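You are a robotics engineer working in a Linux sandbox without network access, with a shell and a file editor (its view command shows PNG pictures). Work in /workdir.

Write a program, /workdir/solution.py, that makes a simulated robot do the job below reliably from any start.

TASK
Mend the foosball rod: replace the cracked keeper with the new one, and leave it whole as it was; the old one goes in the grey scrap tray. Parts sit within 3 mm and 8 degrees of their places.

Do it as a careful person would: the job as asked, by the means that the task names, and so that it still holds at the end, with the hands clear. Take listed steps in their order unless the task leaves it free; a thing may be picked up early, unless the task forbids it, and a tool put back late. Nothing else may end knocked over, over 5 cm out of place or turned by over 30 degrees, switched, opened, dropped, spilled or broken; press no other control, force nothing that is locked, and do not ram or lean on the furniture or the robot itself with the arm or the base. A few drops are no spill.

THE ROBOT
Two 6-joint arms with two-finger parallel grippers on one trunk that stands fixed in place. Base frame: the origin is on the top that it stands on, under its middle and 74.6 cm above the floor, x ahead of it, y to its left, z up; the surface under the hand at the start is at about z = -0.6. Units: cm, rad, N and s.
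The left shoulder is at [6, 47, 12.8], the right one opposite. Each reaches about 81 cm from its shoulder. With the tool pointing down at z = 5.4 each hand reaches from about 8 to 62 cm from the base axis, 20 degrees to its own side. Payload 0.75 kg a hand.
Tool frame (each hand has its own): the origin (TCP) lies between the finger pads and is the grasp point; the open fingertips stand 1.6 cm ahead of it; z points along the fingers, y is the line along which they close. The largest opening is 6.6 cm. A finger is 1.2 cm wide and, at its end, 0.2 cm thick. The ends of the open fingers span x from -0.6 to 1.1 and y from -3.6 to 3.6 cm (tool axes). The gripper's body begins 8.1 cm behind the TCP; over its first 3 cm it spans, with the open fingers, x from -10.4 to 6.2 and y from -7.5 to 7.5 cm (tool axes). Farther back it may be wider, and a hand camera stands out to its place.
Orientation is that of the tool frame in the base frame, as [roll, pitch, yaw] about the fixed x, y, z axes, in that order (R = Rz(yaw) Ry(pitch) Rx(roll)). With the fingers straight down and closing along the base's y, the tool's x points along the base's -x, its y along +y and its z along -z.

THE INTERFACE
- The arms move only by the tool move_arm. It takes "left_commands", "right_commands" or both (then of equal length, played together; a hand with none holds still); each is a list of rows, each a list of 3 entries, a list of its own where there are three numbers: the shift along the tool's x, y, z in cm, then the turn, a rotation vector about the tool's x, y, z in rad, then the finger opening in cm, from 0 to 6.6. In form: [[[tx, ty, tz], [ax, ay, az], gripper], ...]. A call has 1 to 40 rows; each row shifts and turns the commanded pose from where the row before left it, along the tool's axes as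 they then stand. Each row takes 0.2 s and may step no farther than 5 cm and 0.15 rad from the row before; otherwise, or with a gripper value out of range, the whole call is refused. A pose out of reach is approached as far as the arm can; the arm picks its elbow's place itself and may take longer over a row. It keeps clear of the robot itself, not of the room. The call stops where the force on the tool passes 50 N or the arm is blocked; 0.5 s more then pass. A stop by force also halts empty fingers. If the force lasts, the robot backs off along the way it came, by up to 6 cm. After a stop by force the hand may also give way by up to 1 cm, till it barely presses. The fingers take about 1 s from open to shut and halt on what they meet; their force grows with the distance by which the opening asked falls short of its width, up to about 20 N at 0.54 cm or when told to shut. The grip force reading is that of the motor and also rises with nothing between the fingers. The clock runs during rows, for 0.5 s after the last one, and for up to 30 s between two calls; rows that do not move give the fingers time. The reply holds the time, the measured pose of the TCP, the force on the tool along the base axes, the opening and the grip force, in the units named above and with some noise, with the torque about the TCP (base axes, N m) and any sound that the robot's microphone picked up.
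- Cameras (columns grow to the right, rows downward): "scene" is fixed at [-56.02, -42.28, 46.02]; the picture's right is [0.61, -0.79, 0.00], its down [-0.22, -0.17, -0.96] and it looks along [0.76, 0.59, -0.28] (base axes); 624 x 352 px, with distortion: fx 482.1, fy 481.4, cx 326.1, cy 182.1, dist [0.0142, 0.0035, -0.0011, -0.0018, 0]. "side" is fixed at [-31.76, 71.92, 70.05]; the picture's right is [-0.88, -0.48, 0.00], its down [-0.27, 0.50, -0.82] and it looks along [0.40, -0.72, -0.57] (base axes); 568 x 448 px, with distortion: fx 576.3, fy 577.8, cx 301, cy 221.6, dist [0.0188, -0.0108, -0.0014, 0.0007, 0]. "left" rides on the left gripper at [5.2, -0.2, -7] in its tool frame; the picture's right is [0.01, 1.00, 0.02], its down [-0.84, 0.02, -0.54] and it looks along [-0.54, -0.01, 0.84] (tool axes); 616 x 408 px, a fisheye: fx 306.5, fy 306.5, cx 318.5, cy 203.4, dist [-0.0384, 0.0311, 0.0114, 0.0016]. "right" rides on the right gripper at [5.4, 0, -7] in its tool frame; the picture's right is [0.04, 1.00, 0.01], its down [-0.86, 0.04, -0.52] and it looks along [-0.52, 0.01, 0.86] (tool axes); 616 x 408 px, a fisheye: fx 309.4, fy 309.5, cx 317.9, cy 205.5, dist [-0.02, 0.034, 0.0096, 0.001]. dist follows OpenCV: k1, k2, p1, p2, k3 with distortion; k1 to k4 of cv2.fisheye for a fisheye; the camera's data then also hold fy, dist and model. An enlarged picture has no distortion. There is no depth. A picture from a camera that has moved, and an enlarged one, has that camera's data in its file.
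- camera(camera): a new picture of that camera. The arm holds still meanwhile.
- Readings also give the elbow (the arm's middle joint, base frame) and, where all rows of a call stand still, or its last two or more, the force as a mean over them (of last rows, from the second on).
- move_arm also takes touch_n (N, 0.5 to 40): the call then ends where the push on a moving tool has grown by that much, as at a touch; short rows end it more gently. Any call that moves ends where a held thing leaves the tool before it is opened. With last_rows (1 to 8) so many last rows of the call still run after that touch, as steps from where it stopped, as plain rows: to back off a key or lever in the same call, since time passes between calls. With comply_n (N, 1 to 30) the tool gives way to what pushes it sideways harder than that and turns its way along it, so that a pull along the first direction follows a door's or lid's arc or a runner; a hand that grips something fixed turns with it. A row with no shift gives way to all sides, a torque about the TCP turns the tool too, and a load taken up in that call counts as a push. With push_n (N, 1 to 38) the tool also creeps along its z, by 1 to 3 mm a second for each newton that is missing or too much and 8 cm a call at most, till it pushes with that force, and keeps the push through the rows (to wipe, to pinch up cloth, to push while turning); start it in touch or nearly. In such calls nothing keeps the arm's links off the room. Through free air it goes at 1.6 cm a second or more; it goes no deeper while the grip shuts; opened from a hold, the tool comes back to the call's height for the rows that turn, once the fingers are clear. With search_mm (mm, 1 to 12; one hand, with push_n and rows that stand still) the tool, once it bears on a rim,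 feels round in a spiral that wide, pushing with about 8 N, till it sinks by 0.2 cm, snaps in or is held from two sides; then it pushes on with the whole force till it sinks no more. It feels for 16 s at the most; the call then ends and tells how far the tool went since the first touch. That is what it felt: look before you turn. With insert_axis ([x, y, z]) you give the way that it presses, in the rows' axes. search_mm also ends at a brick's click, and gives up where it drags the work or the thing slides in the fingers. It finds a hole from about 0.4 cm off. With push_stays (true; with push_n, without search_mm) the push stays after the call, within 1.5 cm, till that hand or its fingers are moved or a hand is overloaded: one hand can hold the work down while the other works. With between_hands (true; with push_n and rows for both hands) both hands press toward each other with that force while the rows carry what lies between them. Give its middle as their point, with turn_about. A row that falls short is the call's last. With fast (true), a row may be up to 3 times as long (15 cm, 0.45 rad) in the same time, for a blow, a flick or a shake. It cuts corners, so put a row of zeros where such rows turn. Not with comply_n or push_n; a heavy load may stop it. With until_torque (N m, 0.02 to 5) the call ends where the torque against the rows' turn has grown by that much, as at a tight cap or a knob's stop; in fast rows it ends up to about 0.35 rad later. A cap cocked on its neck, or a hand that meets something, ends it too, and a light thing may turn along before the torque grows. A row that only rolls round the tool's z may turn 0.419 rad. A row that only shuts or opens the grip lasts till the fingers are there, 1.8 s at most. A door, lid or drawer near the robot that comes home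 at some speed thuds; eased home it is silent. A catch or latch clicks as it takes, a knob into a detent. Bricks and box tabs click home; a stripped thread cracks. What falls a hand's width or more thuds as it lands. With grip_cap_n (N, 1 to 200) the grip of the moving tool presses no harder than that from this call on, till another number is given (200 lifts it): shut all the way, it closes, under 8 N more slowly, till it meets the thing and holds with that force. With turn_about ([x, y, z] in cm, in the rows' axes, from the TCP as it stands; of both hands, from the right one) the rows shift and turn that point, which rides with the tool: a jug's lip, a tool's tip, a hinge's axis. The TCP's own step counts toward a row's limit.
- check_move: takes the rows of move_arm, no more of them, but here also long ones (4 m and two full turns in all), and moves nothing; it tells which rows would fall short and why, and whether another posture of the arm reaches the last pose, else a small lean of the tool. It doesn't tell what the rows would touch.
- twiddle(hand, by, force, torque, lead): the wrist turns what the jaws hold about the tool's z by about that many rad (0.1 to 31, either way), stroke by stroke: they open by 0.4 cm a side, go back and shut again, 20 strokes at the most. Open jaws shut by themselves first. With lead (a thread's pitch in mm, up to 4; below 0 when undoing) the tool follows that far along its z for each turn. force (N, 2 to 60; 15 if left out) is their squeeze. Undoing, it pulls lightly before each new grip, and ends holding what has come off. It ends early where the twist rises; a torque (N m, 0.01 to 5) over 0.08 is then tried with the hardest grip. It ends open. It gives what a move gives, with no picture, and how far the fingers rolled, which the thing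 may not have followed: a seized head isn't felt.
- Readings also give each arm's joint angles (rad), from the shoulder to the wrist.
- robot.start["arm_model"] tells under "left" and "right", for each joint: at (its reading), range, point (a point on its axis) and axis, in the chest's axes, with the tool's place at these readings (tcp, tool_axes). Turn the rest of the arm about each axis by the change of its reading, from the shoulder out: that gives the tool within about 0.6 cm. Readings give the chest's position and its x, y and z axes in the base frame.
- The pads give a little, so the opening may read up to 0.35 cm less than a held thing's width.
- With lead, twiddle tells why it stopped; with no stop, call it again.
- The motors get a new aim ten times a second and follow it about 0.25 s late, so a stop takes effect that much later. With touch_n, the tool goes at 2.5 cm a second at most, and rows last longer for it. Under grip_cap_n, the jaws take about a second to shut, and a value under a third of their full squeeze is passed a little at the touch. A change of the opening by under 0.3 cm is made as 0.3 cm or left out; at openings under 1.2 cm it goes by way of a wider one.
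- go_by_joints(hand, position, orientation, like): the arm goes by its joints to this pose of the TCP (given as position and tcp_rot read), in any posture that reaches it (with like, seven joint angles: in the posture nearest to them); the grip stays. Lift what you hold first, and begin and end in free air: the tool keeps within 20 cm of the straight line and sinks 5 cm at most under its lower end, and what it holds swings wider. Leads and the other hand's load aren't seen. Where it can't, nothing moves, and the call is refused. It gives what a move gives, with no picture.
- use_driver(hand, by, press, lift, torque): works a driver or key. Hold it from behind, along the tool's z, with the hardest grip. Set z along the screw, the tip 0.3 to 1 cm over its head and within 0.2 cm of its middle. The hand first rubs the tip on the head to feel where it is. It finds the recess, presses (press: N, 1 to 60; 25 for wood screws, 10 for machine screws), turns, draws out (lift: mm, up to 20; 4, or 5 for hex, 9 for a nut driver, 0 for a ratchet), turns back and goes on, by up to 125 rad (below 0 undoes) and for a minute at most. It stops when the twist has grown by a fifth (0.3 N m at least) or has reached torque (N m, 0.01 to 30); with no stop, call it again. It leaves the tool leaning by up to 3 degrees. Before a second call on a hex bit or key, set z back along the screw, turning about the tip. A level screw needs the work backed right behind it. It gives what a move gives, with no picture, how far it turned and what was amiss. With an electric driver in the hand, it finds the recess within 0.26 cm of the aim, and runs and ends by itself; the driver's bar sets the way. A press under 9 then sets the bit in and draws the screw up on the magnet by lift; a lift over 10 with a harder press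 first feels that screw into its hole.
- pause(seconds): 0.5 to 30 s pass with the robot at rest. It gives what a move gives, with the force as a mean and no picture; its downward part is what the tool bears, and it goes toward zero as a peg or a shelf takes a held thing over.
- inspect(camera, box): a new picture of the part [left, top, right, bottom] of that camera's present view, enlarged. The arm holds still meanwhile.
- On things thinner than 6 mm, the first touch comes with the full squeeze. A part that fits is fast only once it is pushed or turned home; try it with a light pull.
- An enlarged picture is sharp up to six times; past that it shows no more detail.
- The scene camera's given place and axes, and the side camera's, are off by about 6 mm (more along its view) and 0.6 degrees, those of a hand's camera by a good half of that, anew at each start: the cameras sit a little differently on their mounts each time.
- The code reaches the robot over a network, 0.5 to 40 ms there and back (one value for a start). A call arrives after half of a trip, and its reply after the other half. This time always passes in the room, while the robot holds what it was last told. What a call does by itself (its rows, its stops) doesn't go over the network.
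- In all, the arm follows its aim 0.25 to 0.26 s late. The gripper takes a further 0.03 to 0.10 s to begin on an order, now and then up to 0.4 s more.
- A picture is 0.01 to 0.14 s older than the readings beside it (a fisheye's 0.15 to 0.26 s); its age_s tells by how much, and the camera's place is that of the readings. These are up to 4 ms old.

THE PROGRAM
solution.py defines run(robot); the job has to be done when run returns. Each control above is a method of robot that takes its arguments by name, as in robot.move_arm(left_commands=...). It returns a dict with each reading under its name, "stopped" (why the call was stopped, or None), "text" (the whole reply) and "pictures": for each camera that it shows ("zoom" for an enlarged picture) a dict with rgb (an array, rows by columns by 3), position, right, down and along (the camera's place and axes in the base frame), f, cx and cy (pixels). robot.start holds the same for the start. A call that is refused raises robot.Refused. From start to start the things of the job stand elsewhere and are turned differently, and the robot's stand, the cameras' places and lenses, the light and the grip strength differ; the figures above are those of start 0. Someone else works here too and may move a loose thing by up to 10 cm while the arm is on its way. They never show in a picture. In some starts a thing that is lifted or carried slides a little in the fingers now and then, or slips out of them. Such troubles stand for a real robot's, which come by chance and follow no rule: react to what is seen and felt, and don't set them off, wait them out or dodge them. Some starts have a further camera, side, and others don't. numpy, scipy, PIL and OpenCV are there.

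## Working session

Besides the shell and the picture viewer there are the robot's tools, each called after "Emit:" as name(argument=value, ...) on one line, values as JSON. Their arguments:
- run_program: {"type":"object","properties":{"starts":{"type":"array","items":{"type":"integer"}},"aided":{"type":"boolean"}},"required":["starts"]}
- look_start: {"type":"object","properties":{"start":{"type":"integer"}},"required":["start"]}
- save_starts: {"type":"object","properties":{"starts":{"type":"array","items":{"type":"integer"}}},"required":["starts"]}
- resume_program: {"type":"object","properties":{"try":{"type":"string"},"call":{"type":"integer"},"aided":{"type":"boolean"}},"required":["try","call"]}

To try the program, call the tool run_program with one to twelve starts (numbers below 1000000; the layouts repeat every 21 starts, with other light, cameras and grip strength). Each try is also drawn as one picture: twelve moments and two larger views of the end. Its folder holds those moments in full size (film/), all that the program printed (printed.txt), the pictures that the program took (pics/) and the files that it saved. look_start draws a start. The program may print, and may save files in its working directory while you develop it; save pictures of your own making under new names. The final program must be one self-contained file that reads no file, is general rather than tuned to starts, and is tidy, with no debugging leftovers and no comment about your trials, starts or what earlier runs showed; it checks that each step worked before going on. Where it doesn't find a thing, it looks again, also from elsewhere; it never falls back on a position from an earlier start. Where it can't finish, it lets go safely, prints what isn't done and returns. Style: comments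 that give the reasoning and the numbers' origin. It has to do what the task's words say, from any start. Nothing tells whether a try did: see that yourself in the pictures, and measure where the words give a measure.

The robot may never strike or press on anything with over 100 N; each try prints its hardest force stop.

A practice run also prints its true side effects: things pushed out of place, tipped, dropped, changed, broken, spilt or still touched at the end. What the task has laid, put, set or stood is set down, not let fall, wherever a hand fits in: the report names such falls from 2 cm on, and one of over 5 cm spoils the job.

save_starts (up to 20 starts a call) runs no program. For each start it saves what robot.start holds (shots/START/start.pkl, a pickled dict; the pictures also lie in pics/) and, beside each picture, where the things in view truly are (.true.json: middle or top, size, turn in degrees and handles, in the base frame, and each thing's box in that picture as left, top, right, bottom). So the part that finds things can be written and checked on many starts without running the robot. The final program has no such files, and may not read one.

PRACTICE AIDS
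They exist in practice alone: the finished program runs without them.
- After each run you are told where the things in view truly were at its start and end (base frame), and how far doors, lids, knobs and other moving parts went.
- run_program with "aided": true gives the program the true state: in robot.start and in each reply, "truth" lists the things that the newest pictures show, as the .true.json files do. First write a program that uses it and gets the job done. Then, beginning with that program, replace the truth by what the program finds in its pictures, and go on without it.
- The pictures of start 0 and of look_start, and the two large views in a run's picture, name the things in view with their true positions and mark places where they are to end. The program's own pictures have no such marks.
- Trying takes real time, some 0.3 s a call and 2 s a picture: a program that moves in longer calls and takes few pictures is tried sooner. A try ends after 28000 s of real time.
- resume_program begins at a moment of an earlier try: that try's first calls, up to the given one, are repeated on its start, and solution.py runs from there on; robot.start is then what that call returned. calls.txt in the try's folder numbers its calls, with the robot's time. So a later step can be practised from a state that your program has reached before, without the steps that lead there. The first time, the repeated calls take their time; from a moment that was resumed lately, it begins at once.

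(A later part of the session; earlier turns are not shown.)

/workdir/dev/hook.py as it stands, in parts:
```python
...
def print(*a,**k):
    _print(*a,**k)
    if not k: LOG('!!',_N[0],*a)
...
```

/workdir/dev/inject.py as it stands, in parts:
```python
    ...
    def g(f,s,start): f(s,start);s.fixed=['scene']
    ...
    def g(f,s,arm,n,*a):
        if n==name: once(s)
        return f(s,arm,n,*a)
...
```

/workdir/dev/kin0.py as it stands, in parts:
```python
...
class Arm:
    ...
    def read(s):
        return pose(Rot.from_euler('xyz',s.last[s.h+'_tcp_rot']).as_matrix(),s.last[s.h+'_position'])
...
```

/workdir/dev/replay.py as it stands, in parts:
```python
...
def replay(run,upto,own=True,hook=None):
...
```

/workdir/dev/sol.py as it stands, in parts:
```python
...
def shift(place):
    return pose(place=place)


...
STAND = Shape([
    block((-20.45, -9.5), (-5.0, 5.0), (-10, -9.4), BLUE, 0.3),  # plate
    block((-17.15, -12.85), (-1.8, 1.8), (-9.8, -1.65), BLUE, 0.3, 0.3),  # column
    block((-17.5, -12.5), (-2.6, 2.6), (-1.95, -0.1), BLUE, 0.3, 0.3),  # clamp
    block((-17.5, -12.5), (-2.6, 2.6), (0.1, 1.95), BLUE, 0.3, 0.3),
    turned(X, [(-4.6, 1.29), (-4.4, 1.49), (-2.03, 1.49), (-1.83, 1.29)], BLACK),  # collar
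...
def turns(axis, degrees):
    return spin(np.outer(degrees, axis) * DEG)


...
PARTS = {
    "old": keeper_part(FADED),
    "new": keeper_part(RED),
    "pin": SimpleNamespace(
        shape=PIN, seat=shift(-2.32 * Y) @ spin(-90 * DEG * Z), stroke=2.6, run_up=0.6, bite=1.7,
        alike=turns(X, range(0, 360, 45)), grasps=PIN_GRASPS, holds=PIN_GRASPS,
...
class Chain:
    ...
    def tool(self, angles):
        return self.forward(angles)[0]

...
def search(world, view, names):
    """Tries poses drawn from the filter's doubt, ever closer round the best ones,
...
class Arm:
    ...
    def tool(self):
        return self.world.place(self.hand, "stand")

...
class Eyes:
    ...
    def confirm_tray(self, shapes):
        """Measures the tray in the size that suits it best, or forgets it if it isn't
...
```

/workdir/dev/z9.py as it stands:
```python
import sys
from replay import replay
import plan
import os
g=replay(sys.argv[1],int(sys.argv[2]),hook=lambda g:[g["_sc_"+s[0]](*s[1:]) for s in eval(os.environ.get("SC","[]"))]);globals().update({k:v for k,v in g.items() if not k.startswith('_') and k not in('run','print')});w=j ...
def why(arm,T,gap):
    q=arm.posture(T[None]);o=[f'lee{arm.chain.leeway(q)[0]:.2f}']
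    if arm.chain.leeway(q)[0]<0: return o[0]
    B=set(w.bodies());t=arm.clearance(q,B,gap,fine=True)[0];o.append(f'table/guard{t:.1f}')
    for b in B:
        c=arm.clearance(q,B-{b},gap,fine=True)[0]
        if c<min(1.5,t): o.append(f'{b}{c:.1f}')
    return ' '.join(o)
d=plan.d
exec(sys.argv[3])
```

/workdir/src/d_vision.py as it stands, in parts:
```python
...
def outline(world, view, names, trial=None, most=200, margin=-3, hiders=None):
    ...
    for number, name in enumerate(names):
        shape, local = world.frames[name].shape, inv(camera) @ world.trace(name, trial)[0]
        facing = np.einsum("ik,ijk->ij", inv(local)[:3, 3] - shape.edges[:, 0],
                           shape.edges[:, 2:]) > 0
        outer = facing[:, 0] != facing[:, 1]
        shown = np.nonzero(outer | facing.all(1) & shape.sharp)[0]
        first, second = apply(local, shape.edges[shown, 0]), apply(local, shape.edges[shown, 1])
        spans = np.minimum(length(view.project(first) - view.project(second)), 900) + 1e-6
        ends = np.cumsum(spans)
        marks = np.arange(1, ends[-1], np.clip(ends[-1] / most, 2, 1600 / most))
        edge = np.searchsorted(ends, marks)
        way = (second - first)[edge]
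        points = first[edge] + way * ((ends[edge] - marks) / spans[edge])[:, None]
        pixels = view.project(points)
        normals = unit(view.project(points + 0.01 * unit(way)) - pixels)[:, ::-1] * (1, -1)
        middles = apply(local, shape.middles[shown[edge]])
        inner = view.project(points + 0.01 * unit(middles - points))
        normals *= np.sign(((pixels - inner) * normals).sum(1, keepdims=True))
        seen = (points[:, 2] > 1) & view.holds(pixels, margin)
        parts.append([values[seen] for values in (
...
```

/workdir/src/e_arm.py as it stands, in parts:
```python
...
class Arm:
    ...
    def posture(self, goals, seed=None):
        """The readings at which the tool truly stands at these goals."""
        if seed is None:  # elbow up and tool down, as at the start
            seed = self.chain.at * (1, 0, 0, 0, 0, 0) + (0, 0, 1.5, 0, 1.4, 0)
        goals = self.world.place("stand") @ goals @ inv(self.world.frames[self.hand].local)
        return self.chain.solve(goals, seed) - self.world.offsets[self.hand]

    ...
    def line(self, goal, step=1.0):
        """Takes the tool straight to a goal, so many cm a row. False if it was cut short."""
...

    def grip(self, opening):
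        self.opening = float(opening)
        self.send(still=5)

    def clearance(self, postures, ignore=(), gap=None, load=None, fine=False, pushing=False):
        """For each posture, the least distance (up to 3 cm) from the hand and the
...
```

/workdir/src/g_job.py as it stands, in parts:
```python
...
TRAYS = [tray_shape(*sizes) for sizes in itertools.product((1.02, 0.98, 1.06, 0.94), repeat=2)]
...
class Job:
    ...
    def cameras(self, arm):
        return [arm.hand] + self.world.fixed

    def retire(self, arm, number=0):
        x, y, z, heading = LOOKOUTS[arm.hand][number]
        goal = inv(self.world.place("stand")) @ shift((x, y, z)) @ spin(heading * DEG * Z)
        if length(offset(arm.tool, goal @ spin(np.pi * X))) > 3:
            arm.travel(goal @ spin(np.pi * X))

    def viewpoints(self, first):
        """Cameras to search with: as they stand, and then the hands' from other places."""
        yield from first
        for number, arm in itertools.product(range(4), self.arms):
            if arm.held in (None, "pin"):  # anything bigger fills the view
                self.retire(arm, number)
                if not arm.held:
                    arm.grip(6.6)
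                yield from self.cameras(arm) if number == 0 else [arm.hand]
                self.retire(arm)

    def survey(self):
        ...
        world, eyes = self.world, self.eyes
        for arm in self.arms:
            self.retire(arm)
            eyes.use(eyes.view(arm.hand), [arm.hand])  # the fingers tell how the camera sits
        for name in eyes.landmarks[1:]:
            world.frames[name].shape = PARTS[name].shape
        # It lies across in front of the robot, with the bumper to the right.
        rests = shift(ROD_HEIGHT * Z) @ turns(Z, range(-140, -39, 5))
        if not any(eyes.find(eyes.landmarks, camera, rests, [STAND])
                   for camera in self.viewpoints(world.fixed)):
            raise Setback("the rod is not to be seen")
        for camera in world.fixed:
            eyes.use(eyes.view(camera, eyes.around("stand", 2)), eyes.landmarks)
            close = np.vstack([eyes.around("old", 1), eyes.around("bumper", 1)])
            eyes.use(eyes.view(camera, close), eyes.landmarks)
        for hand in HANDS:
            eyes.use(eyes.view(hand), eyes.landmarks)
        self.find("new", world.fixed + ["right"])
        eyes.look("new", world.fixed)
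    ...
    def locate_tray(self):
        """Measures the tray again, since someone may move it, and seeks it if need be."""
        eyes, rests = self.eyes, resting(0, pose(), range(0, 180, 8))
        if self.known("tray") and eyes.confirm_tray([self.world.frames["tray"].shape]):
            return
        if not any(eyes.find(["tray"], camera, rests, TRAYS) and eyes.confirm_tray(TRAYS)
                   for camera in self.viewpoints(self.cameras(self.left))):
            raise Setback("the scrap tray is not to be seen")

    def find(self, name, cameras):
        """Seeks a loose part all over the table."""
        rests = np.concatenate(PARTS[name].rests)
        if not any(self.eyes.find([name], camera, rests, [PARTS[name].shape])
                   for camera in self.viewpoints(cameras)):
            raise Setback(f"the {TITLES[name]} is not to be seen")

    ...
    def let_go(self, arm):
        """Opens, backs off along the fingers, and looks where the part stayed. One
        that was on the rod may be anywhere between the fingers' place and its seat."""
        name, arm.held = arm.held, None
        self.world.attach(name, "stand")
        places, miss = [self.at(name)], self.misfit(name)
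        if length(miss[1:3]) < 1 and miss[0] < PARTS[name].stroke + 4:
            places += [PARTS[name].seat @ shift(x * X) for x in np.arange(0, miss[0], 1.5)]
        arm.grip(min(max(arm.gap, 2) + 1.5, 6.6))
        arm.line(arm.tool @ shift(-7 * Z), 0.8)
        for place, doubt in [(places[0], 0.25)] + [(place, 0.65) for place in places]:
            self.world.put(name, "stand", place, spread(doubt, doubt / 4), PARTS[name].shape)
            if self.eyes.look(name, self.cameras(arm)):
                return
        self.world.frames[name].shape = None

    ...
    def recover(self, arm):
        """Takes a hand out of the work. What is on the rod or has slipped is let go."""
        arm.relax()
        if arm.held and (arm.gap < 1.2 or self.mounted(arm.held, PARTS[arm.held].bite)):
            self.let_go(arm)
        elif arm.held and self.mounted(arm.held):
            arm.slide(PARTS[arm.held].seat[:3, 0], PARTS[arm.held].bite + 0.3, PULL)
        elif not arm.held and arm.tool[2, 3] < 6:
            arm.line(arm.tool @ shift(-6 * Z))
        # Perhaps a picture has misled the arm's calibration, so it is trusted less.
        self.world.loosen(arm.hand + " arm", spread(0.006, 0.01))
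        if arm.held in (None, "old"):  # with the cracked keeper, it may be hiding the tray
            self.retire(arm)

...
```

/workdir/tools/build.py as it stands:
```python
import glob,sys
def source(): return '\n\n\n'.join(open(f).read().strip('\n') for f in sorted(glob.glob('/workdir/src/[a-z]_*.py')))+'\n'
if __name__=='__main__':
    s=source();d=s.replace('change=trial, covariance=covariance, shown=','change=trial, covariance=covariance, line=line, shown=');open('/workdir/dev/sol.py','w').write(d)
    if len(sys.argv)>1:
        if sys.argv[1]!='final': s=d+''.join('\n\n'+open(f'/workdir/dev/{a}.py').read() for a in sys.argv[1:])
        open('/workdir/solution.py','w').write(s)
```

```bash
cd /workdir && python3 - <<'E'
def sub(p,*pairs):
    s=open(p).read()
    for a,b in pairs:
        assert s.count(a)==1,(p,a,s.count(a))
        s=s.replace(a,b)
    open(p,'w').write(s)
sub('src/d_vision.py',('''        ends = np.cumsum(spans)
        marks = np.arange(1, ends[-1], np.clip(ends[-1] / most, 2, 1600 / most))
''','''        ends = np.cumsum(spans)
        total = ends.max(initial=0)
        marks = np.arange(1, total, np.clip(total / most, 2, 1600 / most))
'''))
sub('src/e_arm.py',('''    def grip(self, opening):
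''','''    def withdraw(self):
        """Backs off by 7 cm along the fingers. If something is in that way, it slants
        in the pads' plane, where the fingers still pass what was between them."""
        ways = -turns(Y, (0, 20, -20, 40, -40, 60, -60))[:, None, :3, 2]
        goals = self.tool @ shift(ways * [[2.5], [4.5], [7]])
        room = self.clearance(self.posture(goals.reshape(-1, 4, 4), self.angles))
        room = np.nan_to_num(room, nan=-9).reshape(-1, 3).min(1)
        self.line(goals[0 if room[0] > 0.1 else room.argmax(), -1], 0.8)

    def grip(self, opening):
'''))
sub('src/g_job.py',('''    def viewpoints(self, first):
        """Cameras to search with: as they stand, and then the hands' from other places."""
        yield from first
''','''    def seek(self, test, cameras):
        """Tries a search with these cameras as they stand, and then with the hands'
        from other places, until it succeeds. False if it never does."""
        if any(map(test, cameras)):
            return True
'''),('''                yield from self.cameras(arm) if number == 0 else [arm.hand]
                self.retire(arm)
''','''                found = any(map(test, self.cameras(arm) if number == 0 else [arm.hand]))
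                self.retire(arm)
                if found:
                    return True
        return False
'''),('''        if not any(eyes.find(eyes.landmarks, camera, rests, [STAND])
                   for camera in self.viewpoints(world.fixed)):
''','''        if not self.seek(lambda camera: eyes.find(eyes.landmarks, camera, rests, [STAND]),
                         world.fixed):
'''),('''        if not any(eyes.find(["tray"], camera, rests, TRAYS) and eyes.confirm_tray(TRAYS)
                   for camera in self.viewpoints(self.cameras(self.left))):
''','''        if not self.seek(lambda camera: eyes.find(["tray"], camera, rests, TRAYS)
                         and eyes.confirm_tray(TRAYS), self.cameras(self.left)):
'''),('''        rests = np.concatenate(PARTS[name].rests)
        if not any(self.eyes.find([name], camera, rests, [PARTS[name].shape])
                   for camera in self.viewpoints(cameras)):
''','''        rests, shape = np.concatenate(PARTS[name].rests), PARTS[name].shape
        if not self.seek(lambda camera: self.eyes.find([name], camera, rests, [shape]), cameras):
'''),('''        arm.line(arm.tool @ shift(-7 * Z), 0.8)
''','''        arm.withdraw()
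'''),('''            arm.line(arm.tool @ shift(-6 * Z))
''','''            arm.withdraw()
'''))
E
grep -n "viewpoints" src/*.py dev/hook.py dev/inject.py; cat dev/hook.py | cut -c1-220
```

```text
# ---- development hooks ----
import sys as _sys,pickle as _pk,time as _time,traceback as _tb
_sys.path.insert(0,'/workdir/dev')
from show import overlay as _overlay
np.set_printoptions(precision=2,suppress=True,linewidth=220)
_L=open('log.txt','w');_T=[];_N=[0];_G={};_R=[]
def LOG(*a): print(*a,file=_L,flush=True)
_match=match
def match(world,view,names):
    f=_match(world,view,names)
    if f:
        t=f"#{len(_T)} {view.eye[:2]} "+' '.join(f'{k}{v*100:.0f}' for k,v in f.shares.items())+f' c{f.colour*100:.0f}'
        d=offset(world.place(names[0],view.eye),world.between(view.eye,names[0],f.change)[0])
        LOG('      ',t,'n',f.line.outer.sum(),'d',d[:3],(d[3:]/DEG).round(1),'s',round(world.doubt(names[0],view.eye)[:3].max(),2))
        _T.append(cv2.imencode('.jpg',_overlay(view,f.line,t),[1,92])[1])
    return f
def _stack(): return '>'.join(f.name for f in _tb.extract_stack()[:-2] if f.filename==_stack.__code__.co_filename and f.name not in('run','send','play','<lambda>','<genexpr>','<listcomp>','attempt','mend','achieve','g','
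class _Robot:
    def __init__(s,r): s.r=r;s.start=r.start;s.Refused=r.Refused
    def __getattr__(s,k):
        def call(**a):
            _N[0]+=1;o=getattr(s.r,k)(**a)
            _R.append((k,a,{**o,'pictures':{c:{x:y for x,y in p.items() if x!='rgb'} for c,p in o['pictures'].items()}}))
            if k=='move_arm':
                h='left' if 'left_commands' in a else 'right';w=_G.get('w');q=np.array(o[h+'_joint angles'])[JOINTS]
                T=inv(w.place('stand'))@w.chains[h].tool(w.chains[h].solve(read_tool(o,h),q)+w.offsets[h]);F=np.array(o.get(h+'_mean force',o[h+'_wrist_force']))@w.place('stand')[:3,:3]
                x=[l for l in o['text'].split('\n') if not l.startswith(('left_','right_','clock','chest','left joints','right joints','stops so'))]
                LOG(_N[0],f"t{o['clock']:.0f}",h[0],_stack(),len(a[h+'_commands']),'p',T[:3,3],'F',F.round(0),'g',o[h+'_finger_gap'],o[h+'_grip_force'],*x)
            elif k=='inspect':
                _G['truth']={t['name']:t for t in o.get('truth',[]) if 'centre' in t}
                LOG(_N[0],'pic',a['camera'],_stack())
            return o
        return call
_init=World.__init__
def _i(s,start): _init(s,start);_G['w']=s
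World.__init__=_i
_print=print
def print(*a,**k):
    _print(*a,**k)
    if not k: LOG('!!',_N[0],*a)
for _n in ('check_hold','let_go','stayed','find'):
    def _w(f,_n=_n):
        def g(s,a,*k):
            n=a if isinstance(a,str) else a.held
            try: return f(s,a,*k)
            finally:
                w=s.world;p=w.frames[n].parent
                LOG('   =>',_n,n,(s.misfit(n) if n in PARTS else offset(pose(),s.at(n)))/np.repeat([1,DEG],3),*(('hand',w.place(n,p)[:3,3],'x',w.place(n,p)[:3,0]) if p in HANDS else ()))
        return g
    setattr(Job,_n,_w(getattr(Job,_n)))
_ct=Eyes.confirm_tray
def _c(s,shapes):
    r=_ct(s,shapes);f=s.world.frames['tray'];LOG('   => confirm tray',r,len(shapes),offset(pose(),f.local)/np.repeat([1,DEG],3),r and 2*f.shape.corners.max(0));return r
Eyes.confirm_tray=_c
_run=run
def run(robot):
    t=_time.process_time()
    try: _run(_Robot(robot))
    finally:
        _pk.dump(_T,open('tiles.pkl','wb'));_pk.dump((robot.start,_R),open('replies.pkl','wb'));LOG('cpu',_time.process_time()-t)
```

```bash
cd /workdir/dev && export OMP_NUM_THREADS=1 && cat > wd.py <<'E'
import sys,re,traceback,numpy as np,builtins
from replay import replay
run=sys.argv[1];m=re.search(r'SCENARIO (.*)',open(f'/workdir/runs/{run}/printed.txt').read());out=[]
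def hook(g):
    for s in (eval(m.group(1)) if m else []): g['_sc_'+s[0]](*s[1:])
    f=g['Arm'].line
    def line(s,*a):
        if traceback.extract_stack()[-2].name in('let_go','recover'):
            ways=-g['turns'](g['Y'],(0,20,-20,40,-40,60,-60))[:,None,:3,2]
            goals=s.tool@g['shift'](ways*[[2.5],[4.5],[7]])
            room=np.nan_to_num(s.clearance(s.posture(goals.reshape(-1,4,4),s.angles)),nan=-9).reshape(-1,3)
            out.append(f"{run} {s.hand[0]} {s.tool[:3,3].round()} straight {room[0].round(1)}"+('' if room[0].min()>0.1 else f' ALT {room.min(1).round(1)}'))
        return f(s,*a)
    g['Arm'].line=line
import io,contextlib
with contextlib.redirect_stdout(io.StringIO()): replay(run,9999,hook=hook)
print('\n'.join(out))
E
ls -d ../runs/04[125]_*/replies.pkl | cut -d/ -f3 | tr '\n' ' '; echo; printf '%s\n' 047_start17 045_start12 045_start7 041_start33 041_start54 045_start10 | timeout 560 xargs -P2 -n1 python3 wd.py 2>&1 | tail -50
```

```text
041_start12 041_start3 041_start33 041_start4 041_start54 041_start8 042_start11 042_start12 042_start14 042_start6 045_start10 045_start12 045_start17 045_start7 
045_start12 r [23.  1. -8.] straight [1.1 2.5 2.3]
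045_start12 r [-14. -13.  -7.] straight [0.1 1.4 2.3]
045_start12 r [-0. -0.  1.] straight [0.9 1.2 2.4]
045_start12 l [-0. -4.  1.] straight [1.3 2.3 3. ]
045_start12 r [12.  0.  1.] straight [1.1 2.5 3. ]
047_start17 r [26. -7. -8.] straight [0.9 2.3 2.5]
047_start17 r [3. 0. 3.] straight [2.8 3.  3. ]
047_start17 r [-16. -13.  -6.] straight [-0.  -0.4 -1.1] ALT [-1.1 -0.2 -1.3  0.5 -2.5  0.5 -2.5]
047_start17 r [-0. -0.  0.] straight [0.8 1.  2. ]
047_start17 l [-0. -3.  1.] straight [0.7 1.4 3. ]
047_start17 r [12. -0.  0.] straight [1.1 2.5 3. ]
045_start7 r [25.  3. -8.] straight [0.8 2.2 3. ]
045_start7 r [13.  8. -1.] straight [0.9 1.1 2.3]
045_start7 r [14.  8.  6.] straight [3. 3. 3.]
045_start7 r [-0. -0.  1.] straight [0.9 1.2 2.3]
045_start7 l [-0. -3.  1.] straight [1.4 3.  3. ]
045_start7 r [25.  3. -1.] straight [3. 3. 3.]
045_start7 r [13. -0.  0.] straight [1.1 2.3 3. ]
045_start7 l [-21. -14.  -7.] straight [0.8 0.9 0.1] ALT [ 0.1  0.8 -1.6  0.8 -2.8  0.8 -3.3]
041_start33 r [23.  1. -8.] straight [0.9 2.3 2.3]
041_start33 r [-15. -14.  -7.] straight [0.9 1.7 2.5]
041_start33 r [-0. -0.  1.] straight [0.8 1.1 2.2]
041_start33 l [-0. -3.  1.] straight [0.6 1.  2.7]
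041_start33 r [12.  0.  0.] straight [0.9 2.3 3. ]
041_start54 r [25. -2. -8.] straight [1.  1.2 0.7]
041_start54 l [-1. -3.  2.] straight [1.3 2.  3. ]
041_start54 r [-15. -13.  -7.] straight [-0.1  1.   1.7] ALT [-0.1 -0.1 -0.3 -0.  -1.1 -0.1 -1.4]
041_start54 r [-0. -0.  1.] straight [0.9 1.2 2.3]
041_start54 l [-0. -2.  1.] straight [0.7 1.6 3. ]
041_start54 r [12. -0.  0.] straight [1.  2.5 3. ]
045_start10 r [19. -8. -1.] straight [0.9 0.9 0.3]
045_start10 r [23.  3. -8.] straight [1.  2.1 2.3]
045_start10 r [-16. -12.  -7.] straight [ 0.2  0.6 -0.5] ALT [-0.5  0.7 -1.4  0.8 -1.1  0.8 -1.8]
045_start10 r [-0. -0.  1.] straight [0.9 1.1 2.2]
045_start10 l [-0. -2.  1.] straight [0.8 1.6 3. ]
045_start10 r [12. -0.  0.] straight [1.  2.4 3. ]
```

```bash
cd /workdir && python3 - <<'E'
p='src/e_arm.py';s=open(p).read()
a=s[s.index('        ways = -turns(Y, (0, 20'):s.index('    def grip(self, opening):')]
b='''        slants = np.arange(-60, 61, 20)
        goals = self.tool @ shift(-turns(Y, slants)[:, None, :3, 2] * [[2.5], [4.5], [7]])
        room = self.clearance(self.posture(goals.reshape(-1, 4, 4), self.angles))
        lack = np.nan_to_num(0.3 - room, nan=9).clip(0).reshape(-1, 3).sum(1)
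        self.line(goals[(lack + 0.003 * np.abs(slants)).argmin(), -1], 0.8)

'''
open(p,'w').write(s.replace(a,b))
E
python3 tools/build.py hook && awk 'length>100' src/*.py | wc -l
```

```text
0
```

Emit:
run_program(starts=[368,369,370,371,372,373,374,375,376,377])

```text
start 368: the program ran to its end; ended at 460 s after 378 calls; force stops 0; side effects: none; picture: runs/048_start368/film.png
truly, at the start (base frame, cm): 
truly, at the end (base frame, cm): 
The rod is mended.

start 369: the program ran to its end; ended at 477 s after 434 calls; force stops 0; side effects: none; picture: runs/048_start369/film.png
truly, at the start (base frame, cm): new keeper middle [11.9, -20.7, 5.7], turned -77.0 degrees; yellow lock pin middle [8.4, -2.2, 9.2], turned -104.0 degrees; black end bumper middle [6.2, -14.6, 9.2], turned 76.0 degrees; cracked keeper middle [9.4, -2.4, 7.1], turned -104.0 degrees; grey scrap tray top [0.2, 17.8, -0.4], turned -97.0 degrees; leaflet middle [36.4, -11.6, 12.5], turned -111.0 degrees; figure holder middle [-0.3, -12.1, 0.9], turned 64.0 degrees; grey scrap tray middle [0.2, 17.8, 1.1], turned -97.0 degrees
truly, at the end (base frame, cm): new keeper middle [9.3, -2.4, 7.1], turned -104.0 degrees; yellow lock pin middle [8.5, -2.2, 9.2], turned -104.0 degrees; black end bumper middle [3.1, -32.9, 0.8], turned 165.0 degrees; cracked keeper middle [-0.2, 16.7, 1.4], turned -108.0 degrees; grey scrap tray top [0.2, 17.8, -0.4], turned -97.0 degrees; leaflet middle [36.4, -11.6, 12.5], turned -111.0 degrees; figure holder middle [-0.3, -12.1, 0.9], turned 64.0 degrees; grey scrap tray middle [0.2, 17.8, 1.1], turned -97.0 degrees
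Setback: the bumper doesn't show where it was.
Setback: the bumper can't be taken where it lies.
Setback: the bumper can't be taken where it lies.
Setback: the bumper can't be taken where it lies.
Setback: the bumper can't be taken where it lies.
Setback: the bumper can't be taken where it lies.
Setback: the bumper can't be taken where it lies.
Setback: the bumper can't be taken where it lies.
Setback: the bumper can't be taken where it lies.
Setback: the bumper can't be taken where it lies.
Setback: the bumper can't be taken where it lies.
Setback: the bumper can't be taken where it lies.
Setback: the bumper can't be taken where it lies.
Setback: the bumper can't be taken where it lies.
Not done: the bumper isn't home on the rod.

start 370: the program ran to its end; ended at 496 s after 397 calls; force stops 0; side effects: none; picture: runs/048_start370/film.png
truly, at the start (base frame, cm): new keeper middle [22.0, -4.3, 6.0], turned -19.0 degrees; yellow lock pin middle [11.8, -1.3, 9.4], turned -99.0 degrees; black end bumper middle [10.9, -13.9, 9.4], turned 81.0 degrees; cracked keeper middle [12.8, -1.5, 7.3], turned -99.0 degrees; grey scrap tray top [0.1, 18.4, -0.1], turned -95.0 degrees; leaflet middle [40.6, -11.0, 12.7], turned -103.0 degrees; grey scrap tray middle [0.1, 18.4, 1.3], turned -95.0 degrees; figure holder middle [-4.8, -11.8, 1.1], turned -101.0 degrees
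truly, at the end (base frame, cm): new keeper middle [12.8, -1.4, 7.3], turned -99.0 degrees; yellow lock pin middle [11.9, -1.3, 9.4], turned -100.0 degrees; black end bumper middle [10.9, -13.9, 9.4], turned 128.0 degrees; cracked keeper middle [0.3, 17.9, 1.7], turned 109.0 degrees; grey scrap tray top [0.1, 18.4, -0.1], turned -95.0 degrees; leaflet middle [40.6, -11.0, 12.7], turned -103.0 degrees; figure holder middle [-4.8, -11.8, 1.1], turned -101.0 degrees; grey scrap tray middle [0.1, 18.4, 1.3], turned -95.0 degrees
The rod is mended.

start 371: the program ran to its end; ended at 507 s after 393 calls; force stops 0; side effects: none; picture: runs/048_start371/film.png
truly, at the start (base frame, cm): new keeper middle [22.5, -13.7, 6.3], turned -59.0 degrees; yellow lock pin middle [16.5, -1.5, 9.8], turned -94.0 degrees; black end bumper middle [16.7, -14.1, 9.8], turned 86.0 degrees; cracked keeper middle [17.5, -1.6, 7.7], turned -94.0 degrees; grey scrap tray top [2.4, 18.6, 0.2], turned -105.0 degrees; leaflet middle [43.6, 4.6, 13.1], turned -85.0 degrees; figure holder middle [7.3, -11.4, 1.5], turned -104.0 degrees; grey scrap tray middle [2.4, 18.6, 1.6], turned -105.0 degrees
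truly, at the end (base frame, cm): new keeper middle [17.4, -1.5, 7.7], turned -94.0 degrees; yellow lock pin middle [16.5, -1.5, 9.8], turned -93.0 degrees; black end bumper middle [16.7, -14.1, 9.8], turned 176.0 degrees; cracked keeper middle [1.4, 17.1, 2.0], turned 82.0 degrees; grey scrap tray top [2.4, 18.6, 0.2], turned -105.0 degrees; figure holder middle [7.3, -11.4, 1.5], turned -104.0 degrees; grey scrap tray middle [2.4, 18.6, 1.6], turned -105.0 degrees; leaflet middle [43.6, 4.6, 13.1], turned -85.0 degrees
The rod is mended.

start 372: the program ran to its end; ended at 546 s after 407 calls; force stops 0; side effects: none; picture: runs/048_start372/film.png
truly, at the start (base frame, cm): new keeper middle [26.6, -12.2, 5.8], turned 6.0 degrees; yellow lock pin middle [18.0, -1.4, 9.3], turned -94.0 degrees; black end bumper middle [18.1, -14.1, 9.3], turned 86.0 degrees; cracked keeper middle [19.0, -1.5, 7.2], turned -94.0 degrees; grey scrap tray top [4.9, 17.3, -0.4], turned -93.0 degrees; leaflet middle [50.1, 7.6, 12.5], turned -88.0 degrees; figure holder middle [6.1, -18.2, 1.0], turned -109.0 degrees; grey scrap tray middle [4.9, 17.3, 0.9], turned -93.0 degrees
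truly, at the end (base frame, cm): new keeper middle [19.0, -1.5, 7.2], turned 86.0 degrees; yellow lock pin middle [17.9, -1.5, 9.3], turned -93.0 degrees; black end bumper middle [18.1, -14.1, 9.3], turned 176.0 degrees; cracked keeper middle [4.8, 16.3, 1.4], turned 87.0 degrees; grey scrap tray top [4.9, 17.3, -0.4], turned -93.0 degrees; figure holder middle [6.1, -18.2, 1.0], turned -109.0 degrees; grey scrap tray middle [4.9, 17.3, 0.9], turned -93.0 degrees; leaflet middle [50.1, 7.6, 12.5], turned -88.0 degrees
Setback: the lock pin isn't home.
The rod is mended.

start 373: the program ran to its end; ended at 475 s after 380 calls; force stops 0; side effects: none; picture: runs/048_start373/film.png
truly, at the start (base frame, cm): new keeper middle [5.1, -22.0, 6.4], turned 22.0 degrees; yellow lock pin middle [12.3, -3.2, 9.8], turned -97.0 degrees; black end bumper middle [11.7, -15.8, 9.8], turned 83.0 degrees; cracked keeper middle [13.3, -3.3, 7.7], turned -97.0 degrees; grey scrap tray top [1.1, 16.7, 0.3], turned -95.0 degrees; leaflet middle [39.0, -8.3, 13.1], turned -98.0 degrees; grey scrap tray middle [1.1, 16.7, 1.7], turned -95.0 degrees; figure holder middle [-1.9, -15.1, 1.5], turned -139.0 degrees
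truly, at the end (base frame, cm): new keeper middle [13.3, -3.3, 7.7], turned 83.0 degrees; yellow lock pin middle [12.3, -3.2, 9.8], turned -96.0 degrees; black end bumper middle [11.7, -15.8, 9.8], turned 173.0 degrees; cracked keeper middle [0.9, 15.7, 2.1], turned -84.0 degrees; grey scrap tray top [1.1, 16.7, 0.3], turned -95.0 degrees; figure holder middle [-1.9, -15.1, 1.5], turned -139.0 degrees; leaflet middle [39.0, -8.3, 13.1], turned -98.0 degrees; grey scrap tray middle [1.1, 16.7, 1.7], turned -95.0 degrees
The rod is mended.

start 374: the program ran to its end; ended at 740 s after 675 calls; force stops 0; side effects: none; picture: runs/048_start374/film.png
truly, at the start (base frame, cm): new keeper middle [20.3, 0.2, 5.7], turned 94.0 degrees; yellow lock pin middle [9.8, -0.6, 9.1], turned -100.0 degrees; black end bumper middle [8.6, -13.1, 9.1], turned 80.0 degrees; cracked keeper middle [10.8, -0.8, 7.0], turned -100.0 degrees; grey scrap tray top [-0.4, 20.0, -0.5], turned -105.0 degrees; leaflet middle [38.3, 1.4, 12.4], turned -97.0 degrees
truly, at the end (base frame, cm): new keeper middle [10.8, -0.7, 7.0], turned 80.0 degrees; yellow lock pin middle [9.9, -0.6, 9.1], turned -101.0 degrees; black end bumper middle [8.6, -13.1, 9.1], turned 170.0 degrees; cracked keeper middle [-0.3, 19.5, 1.3], turned 91.0 degrees; grey scrap tray top [-0.2, 19.7, -0.5], turned -105.0 degrees; figure holder middle [-4.6, -13.1, 0.8], turned -49.0 degrees; grey scrap tray middle [-0.2, 19.7, 0.9], turned -105.0 degrees; leaflet middle [38.3, 1.4, 12.4], turned -97.0 degrees
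Setback: the scrap tray is not to be seen.
Setback: the new keeper has left its seat.
The rod is mended.

start 375: the program ran to its end; ended at 512 s after 386 calls; force stops 0; side effects: none; picture: runs/048_start375/film.png
truly, at the start (base frame, cm): new keeper middle [26.8, -0.7, 6.1], turned 169.0 degrees; yellow lock pin middle [18.8, -0.4, 9.5], turned -89.0 degrees; black end bumper middle [20.0, -13.0, 9.5], turned 91.0 degrees; cracked keeper middle [19.7, -0.4, 7.4], turned -89.0 degrees; grey scrap tray top [3.7, 17.4, -0.1], turned -99.0 degrees; leaflet middle [45.6, 7.5, 12.8], turned -97.0 degrees; grey scrap tray middle [3.7, 17.4, 1.2], turned -99.0 degrees; figure holder middle [5.1, -17.9, 1.2], turned -66.0 degrees
truly, at the end (base frame, cm): new keeper middle [19.7, -0.4, 7.4], turned 91.0 degrees; yellow lock pin middle [18.8, -0.4, 9.5], turned -90.0 degrees; black end bumper middle [20.0, -13.0, 9.5], turned -179.0 degrees; cracked keeper middle [3.0, 16.6, 1.7], turned 73.0 degrees; grey scrap tray top [3.7, 17.7, -0.1], turned -99.0 degrees; figure holder middle [5.1, -17.9, 1.2], turned -66.0 degrees; grey scrap tray middle [3.7, 17.7, 1.2], turned -99.0 degrees; leaflet middle [45.6, 7.5, 12.8], turned -97.0 degrees
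The rod is mended.

start 376: the program ran to its end; ended at 505 s after 396 calls; force stops 0; side effects: none; picture: runs/048_start376/film.png
truly, at the start (base frame, cm): new keeper middle [8.8, -20.1, 5.7], turned -81.0 degrees; yellow lock pin middle [15.6, -5.8, 9.2], turned -100.0 degrees; black end bumper middle [14.3, -18.3, 9.2], turned 80.0 degrees; cracked keeper middle [16.5, -5.9, 7.1], turned -100.0 degrees; grey scrap tray top [4.0, 14.8, -0.5], turned -98.0 degrees; leaflet middle [43.0, 1.8, 12.4], turned -80.0 degrees
truly, at the end (base frame, cm): new keeper middle [16.5, -5.9, 7.1], turned -100.0 degrees; yellow lock pin middle [15.6, -5.8, 9.2], turned -101.0 degrees; black end bumper middle [14.3, -18.3, 9.2], turned -10.0 degrees; cracked keeper middle [4.4, 13.6, 1.3], turned -74.0 degrees; grey scrap tray top [4.0, 15.4, -0.5], turned -98.0 degrees; figure holder middle [-3.6, -17.5, 0.9], turned -127.0 degrees; grey scrap tray middle [4.0, 15.4, 0.8], turned -98.0 degrees; leaflet middle [43.0, 1.8, 12.4], turned -80.0 degrees
The rod is mended.

start 377: the program ran to its end; ended at 471 s after 383 calls; force stops 0; side effects: none; picture: runs/048_start377/film.png
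truly, at the start (base frame, cm): 
truly, at the end (base frame, cm): 
The rod is mended.
```

```bash
cd /workdir && grep -E "^!!|=> (let_go|find|stayed) bumper" runs/048_start369/log.txt | cut -c1-150 | head -12; cd dev; export OMP_NUM_THREADS=1; N=$(grep -m1 "can't be taken" ../runs/048_start369/log.txt | cut -d' ' -f2); python3 z9.py 048_start369 $N "
import pickle,collections
print(w.place('bumper').round(2));print(R.chain.points[0],R.chain.low,R.chain.high)
G=PARTS['bumper'].holds;T=job.at('bumper')@G
for t in T[np.argsort(T[:,2,2])][:46]:
    print((w.place('stand')@t)[:3,2].round(2),(w.place('stand')@t)[:3,0].round(1),R.posture(t[None])[0].round(2),why(R,t,4.8),'|',why(R,t@shift(-7*Z),4.8))
" 2>&1 | tail -52 | cut -c1-190
```

```text
   => let_go bumper [10.74  1.55 -8.41 -0.88 -0.4   0.69]
   => stayed bumper [10.76  1.56 -8.41 -0.83 -0.3   0.45]
   => stayed bumper [10.76  1.55 -8.4  -0.95 -0.31  0.44]
   => stayed bumper [10.75  1.56 -8.39 -0.98 -0.18  0.52]
   => stayed bumper [10.75  1.57 -8.39 -0.76 -0.08  0.58]
   => stayed bumper [10.74  1.57 -8.39 -0.95 -0.15  0.65]
   => stayed bumper [10.73  1.57 -8.4  -0.93 -0.17  0.85]
   => stayed bumper [10.74  1.57 -8.4  -0.93 -0.17  0.85]
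   => find bumper [-38.81 -10.93  -8.4   -0.13   0.12  98.09]
!! 340 Setback: the bumper doesn't show where it was.
   => stayed bumper [-38.76 -10.92  -8.35  -0.39   0.24  98.15]
!! 349 Setback: the bumper can't be taken where it lies.
Setback: the bumper can't be taken where it lies.
[[ 0.99  0.11  0.01  5.17]
 [-0.11  0.99  0.   25.78]
 [-0.01 -0.    1.    0.8 ]
 [ 0.    0.    0.    1.  ]]
[  6.01 -47.     7.99] [-3.05 -1.82  0.03 -3.05 -1.83 -3.05] [3.05 1.22 3.11 3.05 2.2  3.05]
[-0.01 -0.   -1.  ] [-1.   0.1  0. ] [nan nan nan nan nan nan] lee-1.00 | lee-1.00
[-0.01 -0.   -1.  ] [ 1.  -0.1 -0. ] [nan nan nan nan nan nan] lee-1.00 | lee-1.00
[ 0.17 -0.02 -0.99] [-1.   0.1 -0.2] [nan nan nan nan nan nan] lee-1.00 | lee-1.00
[ 0.17 -0.02 -0.99] [ 1.  -0.1  0.2] [nan nan nan nan nan nan] lee-1.00 | lee-1.00
[-0.18  0.02 -0.98] [ 1.  -0.1 -0.2] [nan nan nan nan nan nan] lee-1.00 | lee-1.00
[-0.18  0.02 -0.98] [-1.   0.1  0.2] [nan nan nan nan nan nan] lee-1.00 | lee-1.00
[ 0.33 -0.04 -0.94] [ 0.9 -0.1  0.3] [nan nan nan nan nan nan] lee-1.00 | lee-1.00
[ 0.33 -0.04 -0.94] [-0.9  0.1 -0.3] [nan nan nan nan nan nan] lee-1.00 | lee-1.00
[-0.35  0.04 -0.94] [ 0.9 -0.1 -0.3] [nan nan nan nan nan nan] lee-1.00 | lee-1.00
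[-0.35  0.04 -0.94] [-0.9  0.1  0.3] [nan nan nan nan nan nan] lee-1.00 | lee-1.00
[ 0.49 -0.05 -0.87] [ 0.9 -0.1  0.5] [nan nan nan nan nan nan] lee-1.00 | lee-1.00
[ 0.49 -0.05 -0.87] [-0.9  0.1 -0.5] [nan nan nan nan nan nan] lee-1.00 | lee-1.00
[ 0.05  0.5  -0.87] [ 1.  -0.1 -0. ] [nan nan nan nan nan nan] lee-1.00 | lee0.07 table/guard1.9
[ 0.05  0.5  -0.87] [-1.   0.1  0. ] [nan nan nan nan nan nan] lee-1.00 | lee0.09 table/guard2.2
[-0.06 -0.5  -0.87] [-1.   0.1  0. ] [nan nan nan nan nan nan] lee-1.00 | lee-1.00
[-0.06 -0.5  -0.87] [ 1.  -0.1 -0. ] [nan nan nan nan nan nan] lee-1.00 | lee-1.00
[-0.5   0.05 -0.86] [ 0.9 -0.1 -0.5] [nan nan nan nan nan nan] lee-1.00 | lee-1.00
[-0.5   0.05 -0.86] [-0.9  0.1  0.5] [nan nan nan nan nan nan] lee-1.00 | lee-1.00
[ 0.22  0.47 -0.85] [ 1.  -0.2  0.1] [nan nan nan nan nan nan] lee-1.00 | lee-1.00
[ 0.22  0.47 -0.85] [-1.   0.2 -0.1] [nan nan nan nan nan nan] lee-1.00 | lee-1.00
[ 0.11 -0.51 -0.85] [-1.   0.  -0.1] [nan nan nan nan nan nan] lee-1.00 | lee-1.00
[ 0.11 -0.51 -0.85] [ 1.  -0.   0.1] [nan nan nan nan nan nan] lee-1.00 | lee-1.00
[-0.13  0.51 -0.85] [ 1.  -0.  -0.2] [nan nan nan nan nan nan] lee-1.00 | lee0.18 table/guard3.0 stand0.9
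[-0.13  0.51 -0.85] [-1.   0.   0.2] [nan nan nan nan nan nan] lee-1.00 | lee0.18 table/guard3.0 stand0.5
[-0.23 -0.47 -0.85] [-1.   0.2  0.2] [nan nan nan nan nan nan] lee-1.00 | lee-1.00
[-0.23 -0.47 -0.85] [ 1.  -0.2 -0.2] [nan nan nan nan nan nan] lee-1.00 | lee-1.00
[ 0.39  0.43 -0.82] [ 0.9 -0.3  0.3] [nan nan nan nan nan nan] lee-1.00 | lee-1.00
[ 0.39  0.43 -0.82] [-0.9  0.3 -0.3] [nan nan nan nan nan nan] lee-1.00 | lee-1.00
[ 0.28 -0.5  -0.82] [-1.  -0.1 -0.3] [nan nan nan nan nan nan] lee-1.00 | lee-1.00
[ 0.28 -0.5  -0.82] [1.  0.1 0.3] [nan nan nan nan nan nan] lee-1.00 | lee-1.00
[-0.29  0.5  -0.81] [ 1.   0.1 -0.3] [nan nan nan nan nan nan] lee-1.00 | lee0.11 table/guard3.0 stand-0.9
[-0.29  0.5  -0.81] [-1.  -0.1  0.3] [nan nan nan nan nan nan] lee-1.00 | lee0.09 table/guard3.0 stand-0.9
[-0.4  -0.43 -0.81] [-0.9  0.3  0.3] [nan nan nan nan nan nan] lee-1.00 | lee-1.00
[-0.4  -0.43 -0.81] [ 0.9 -0.3 -0.3] [nan nan nan nan nan nan] lee-1.00 | lee-1.00
[ 0.63 -0.07 -0.77] [ 0.8 -0.1  0.6] [nan nan nan nan nan nan] lee-1.00 | lee-1.00
[ 0.63 -0.07 -0.77] [-0.8  0.1 -0.6] [nan nan nan nan nan nan] lee-1.00 | lee-1.00
[-0.64  0.07 -0.76] [-0.8  0.1  0.6] [nan nan nan nan nan nan] lee-1.00 | lee-1.00
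[-0.64  0.07 -0.76] [ 0.8 -0.1 -0.6] [nan nan nan nan nan nan] lee-1.00 | lee-1.00
[ 0.54  0.38 -0.75] [ 0.8 -0.3  0.4] [nan nan nan nan nan nan] lee-1.00 | lee-1.00
[ 0.54  0.38 -0.75] [-0.8  0.3 -0.4] [nan nan nan nan nan nan] lee-1.00 | lee-1.00
[ 0.44 -0.48 -0.75] [-0.9 -0.2 -0.4] [nan nan nan nan nan nan] lee-1.00 | lee-1.00
[ 0.44 -0.48 -0.75] [0.9 0.2 0.4] [nan nan nan nan nan nan] lee-1.00 | lee-1.00
[-0.46  0.48 -0.75] [ 0.9  0.2 -0.4] [nan nan nan nan nan nan] lee-1.00 | lee-1.00
[-0.46  0.48 -0.75] [-0.9 -0.2  0.4] [nan nan nan nan nan nan] lee-1.00 | lee-1.00
[-0.55 -0.38 -0.75] [-0.8  0.3  0.4] [nan nan nan nan nan nan] lee-1.00 | lee-1.00
[-0.55 -0.38 -0.75] [ 0.8 -0.3 -0.4] [nan nan nan nan nan nan] lee-1.00 | lee-1.00
```

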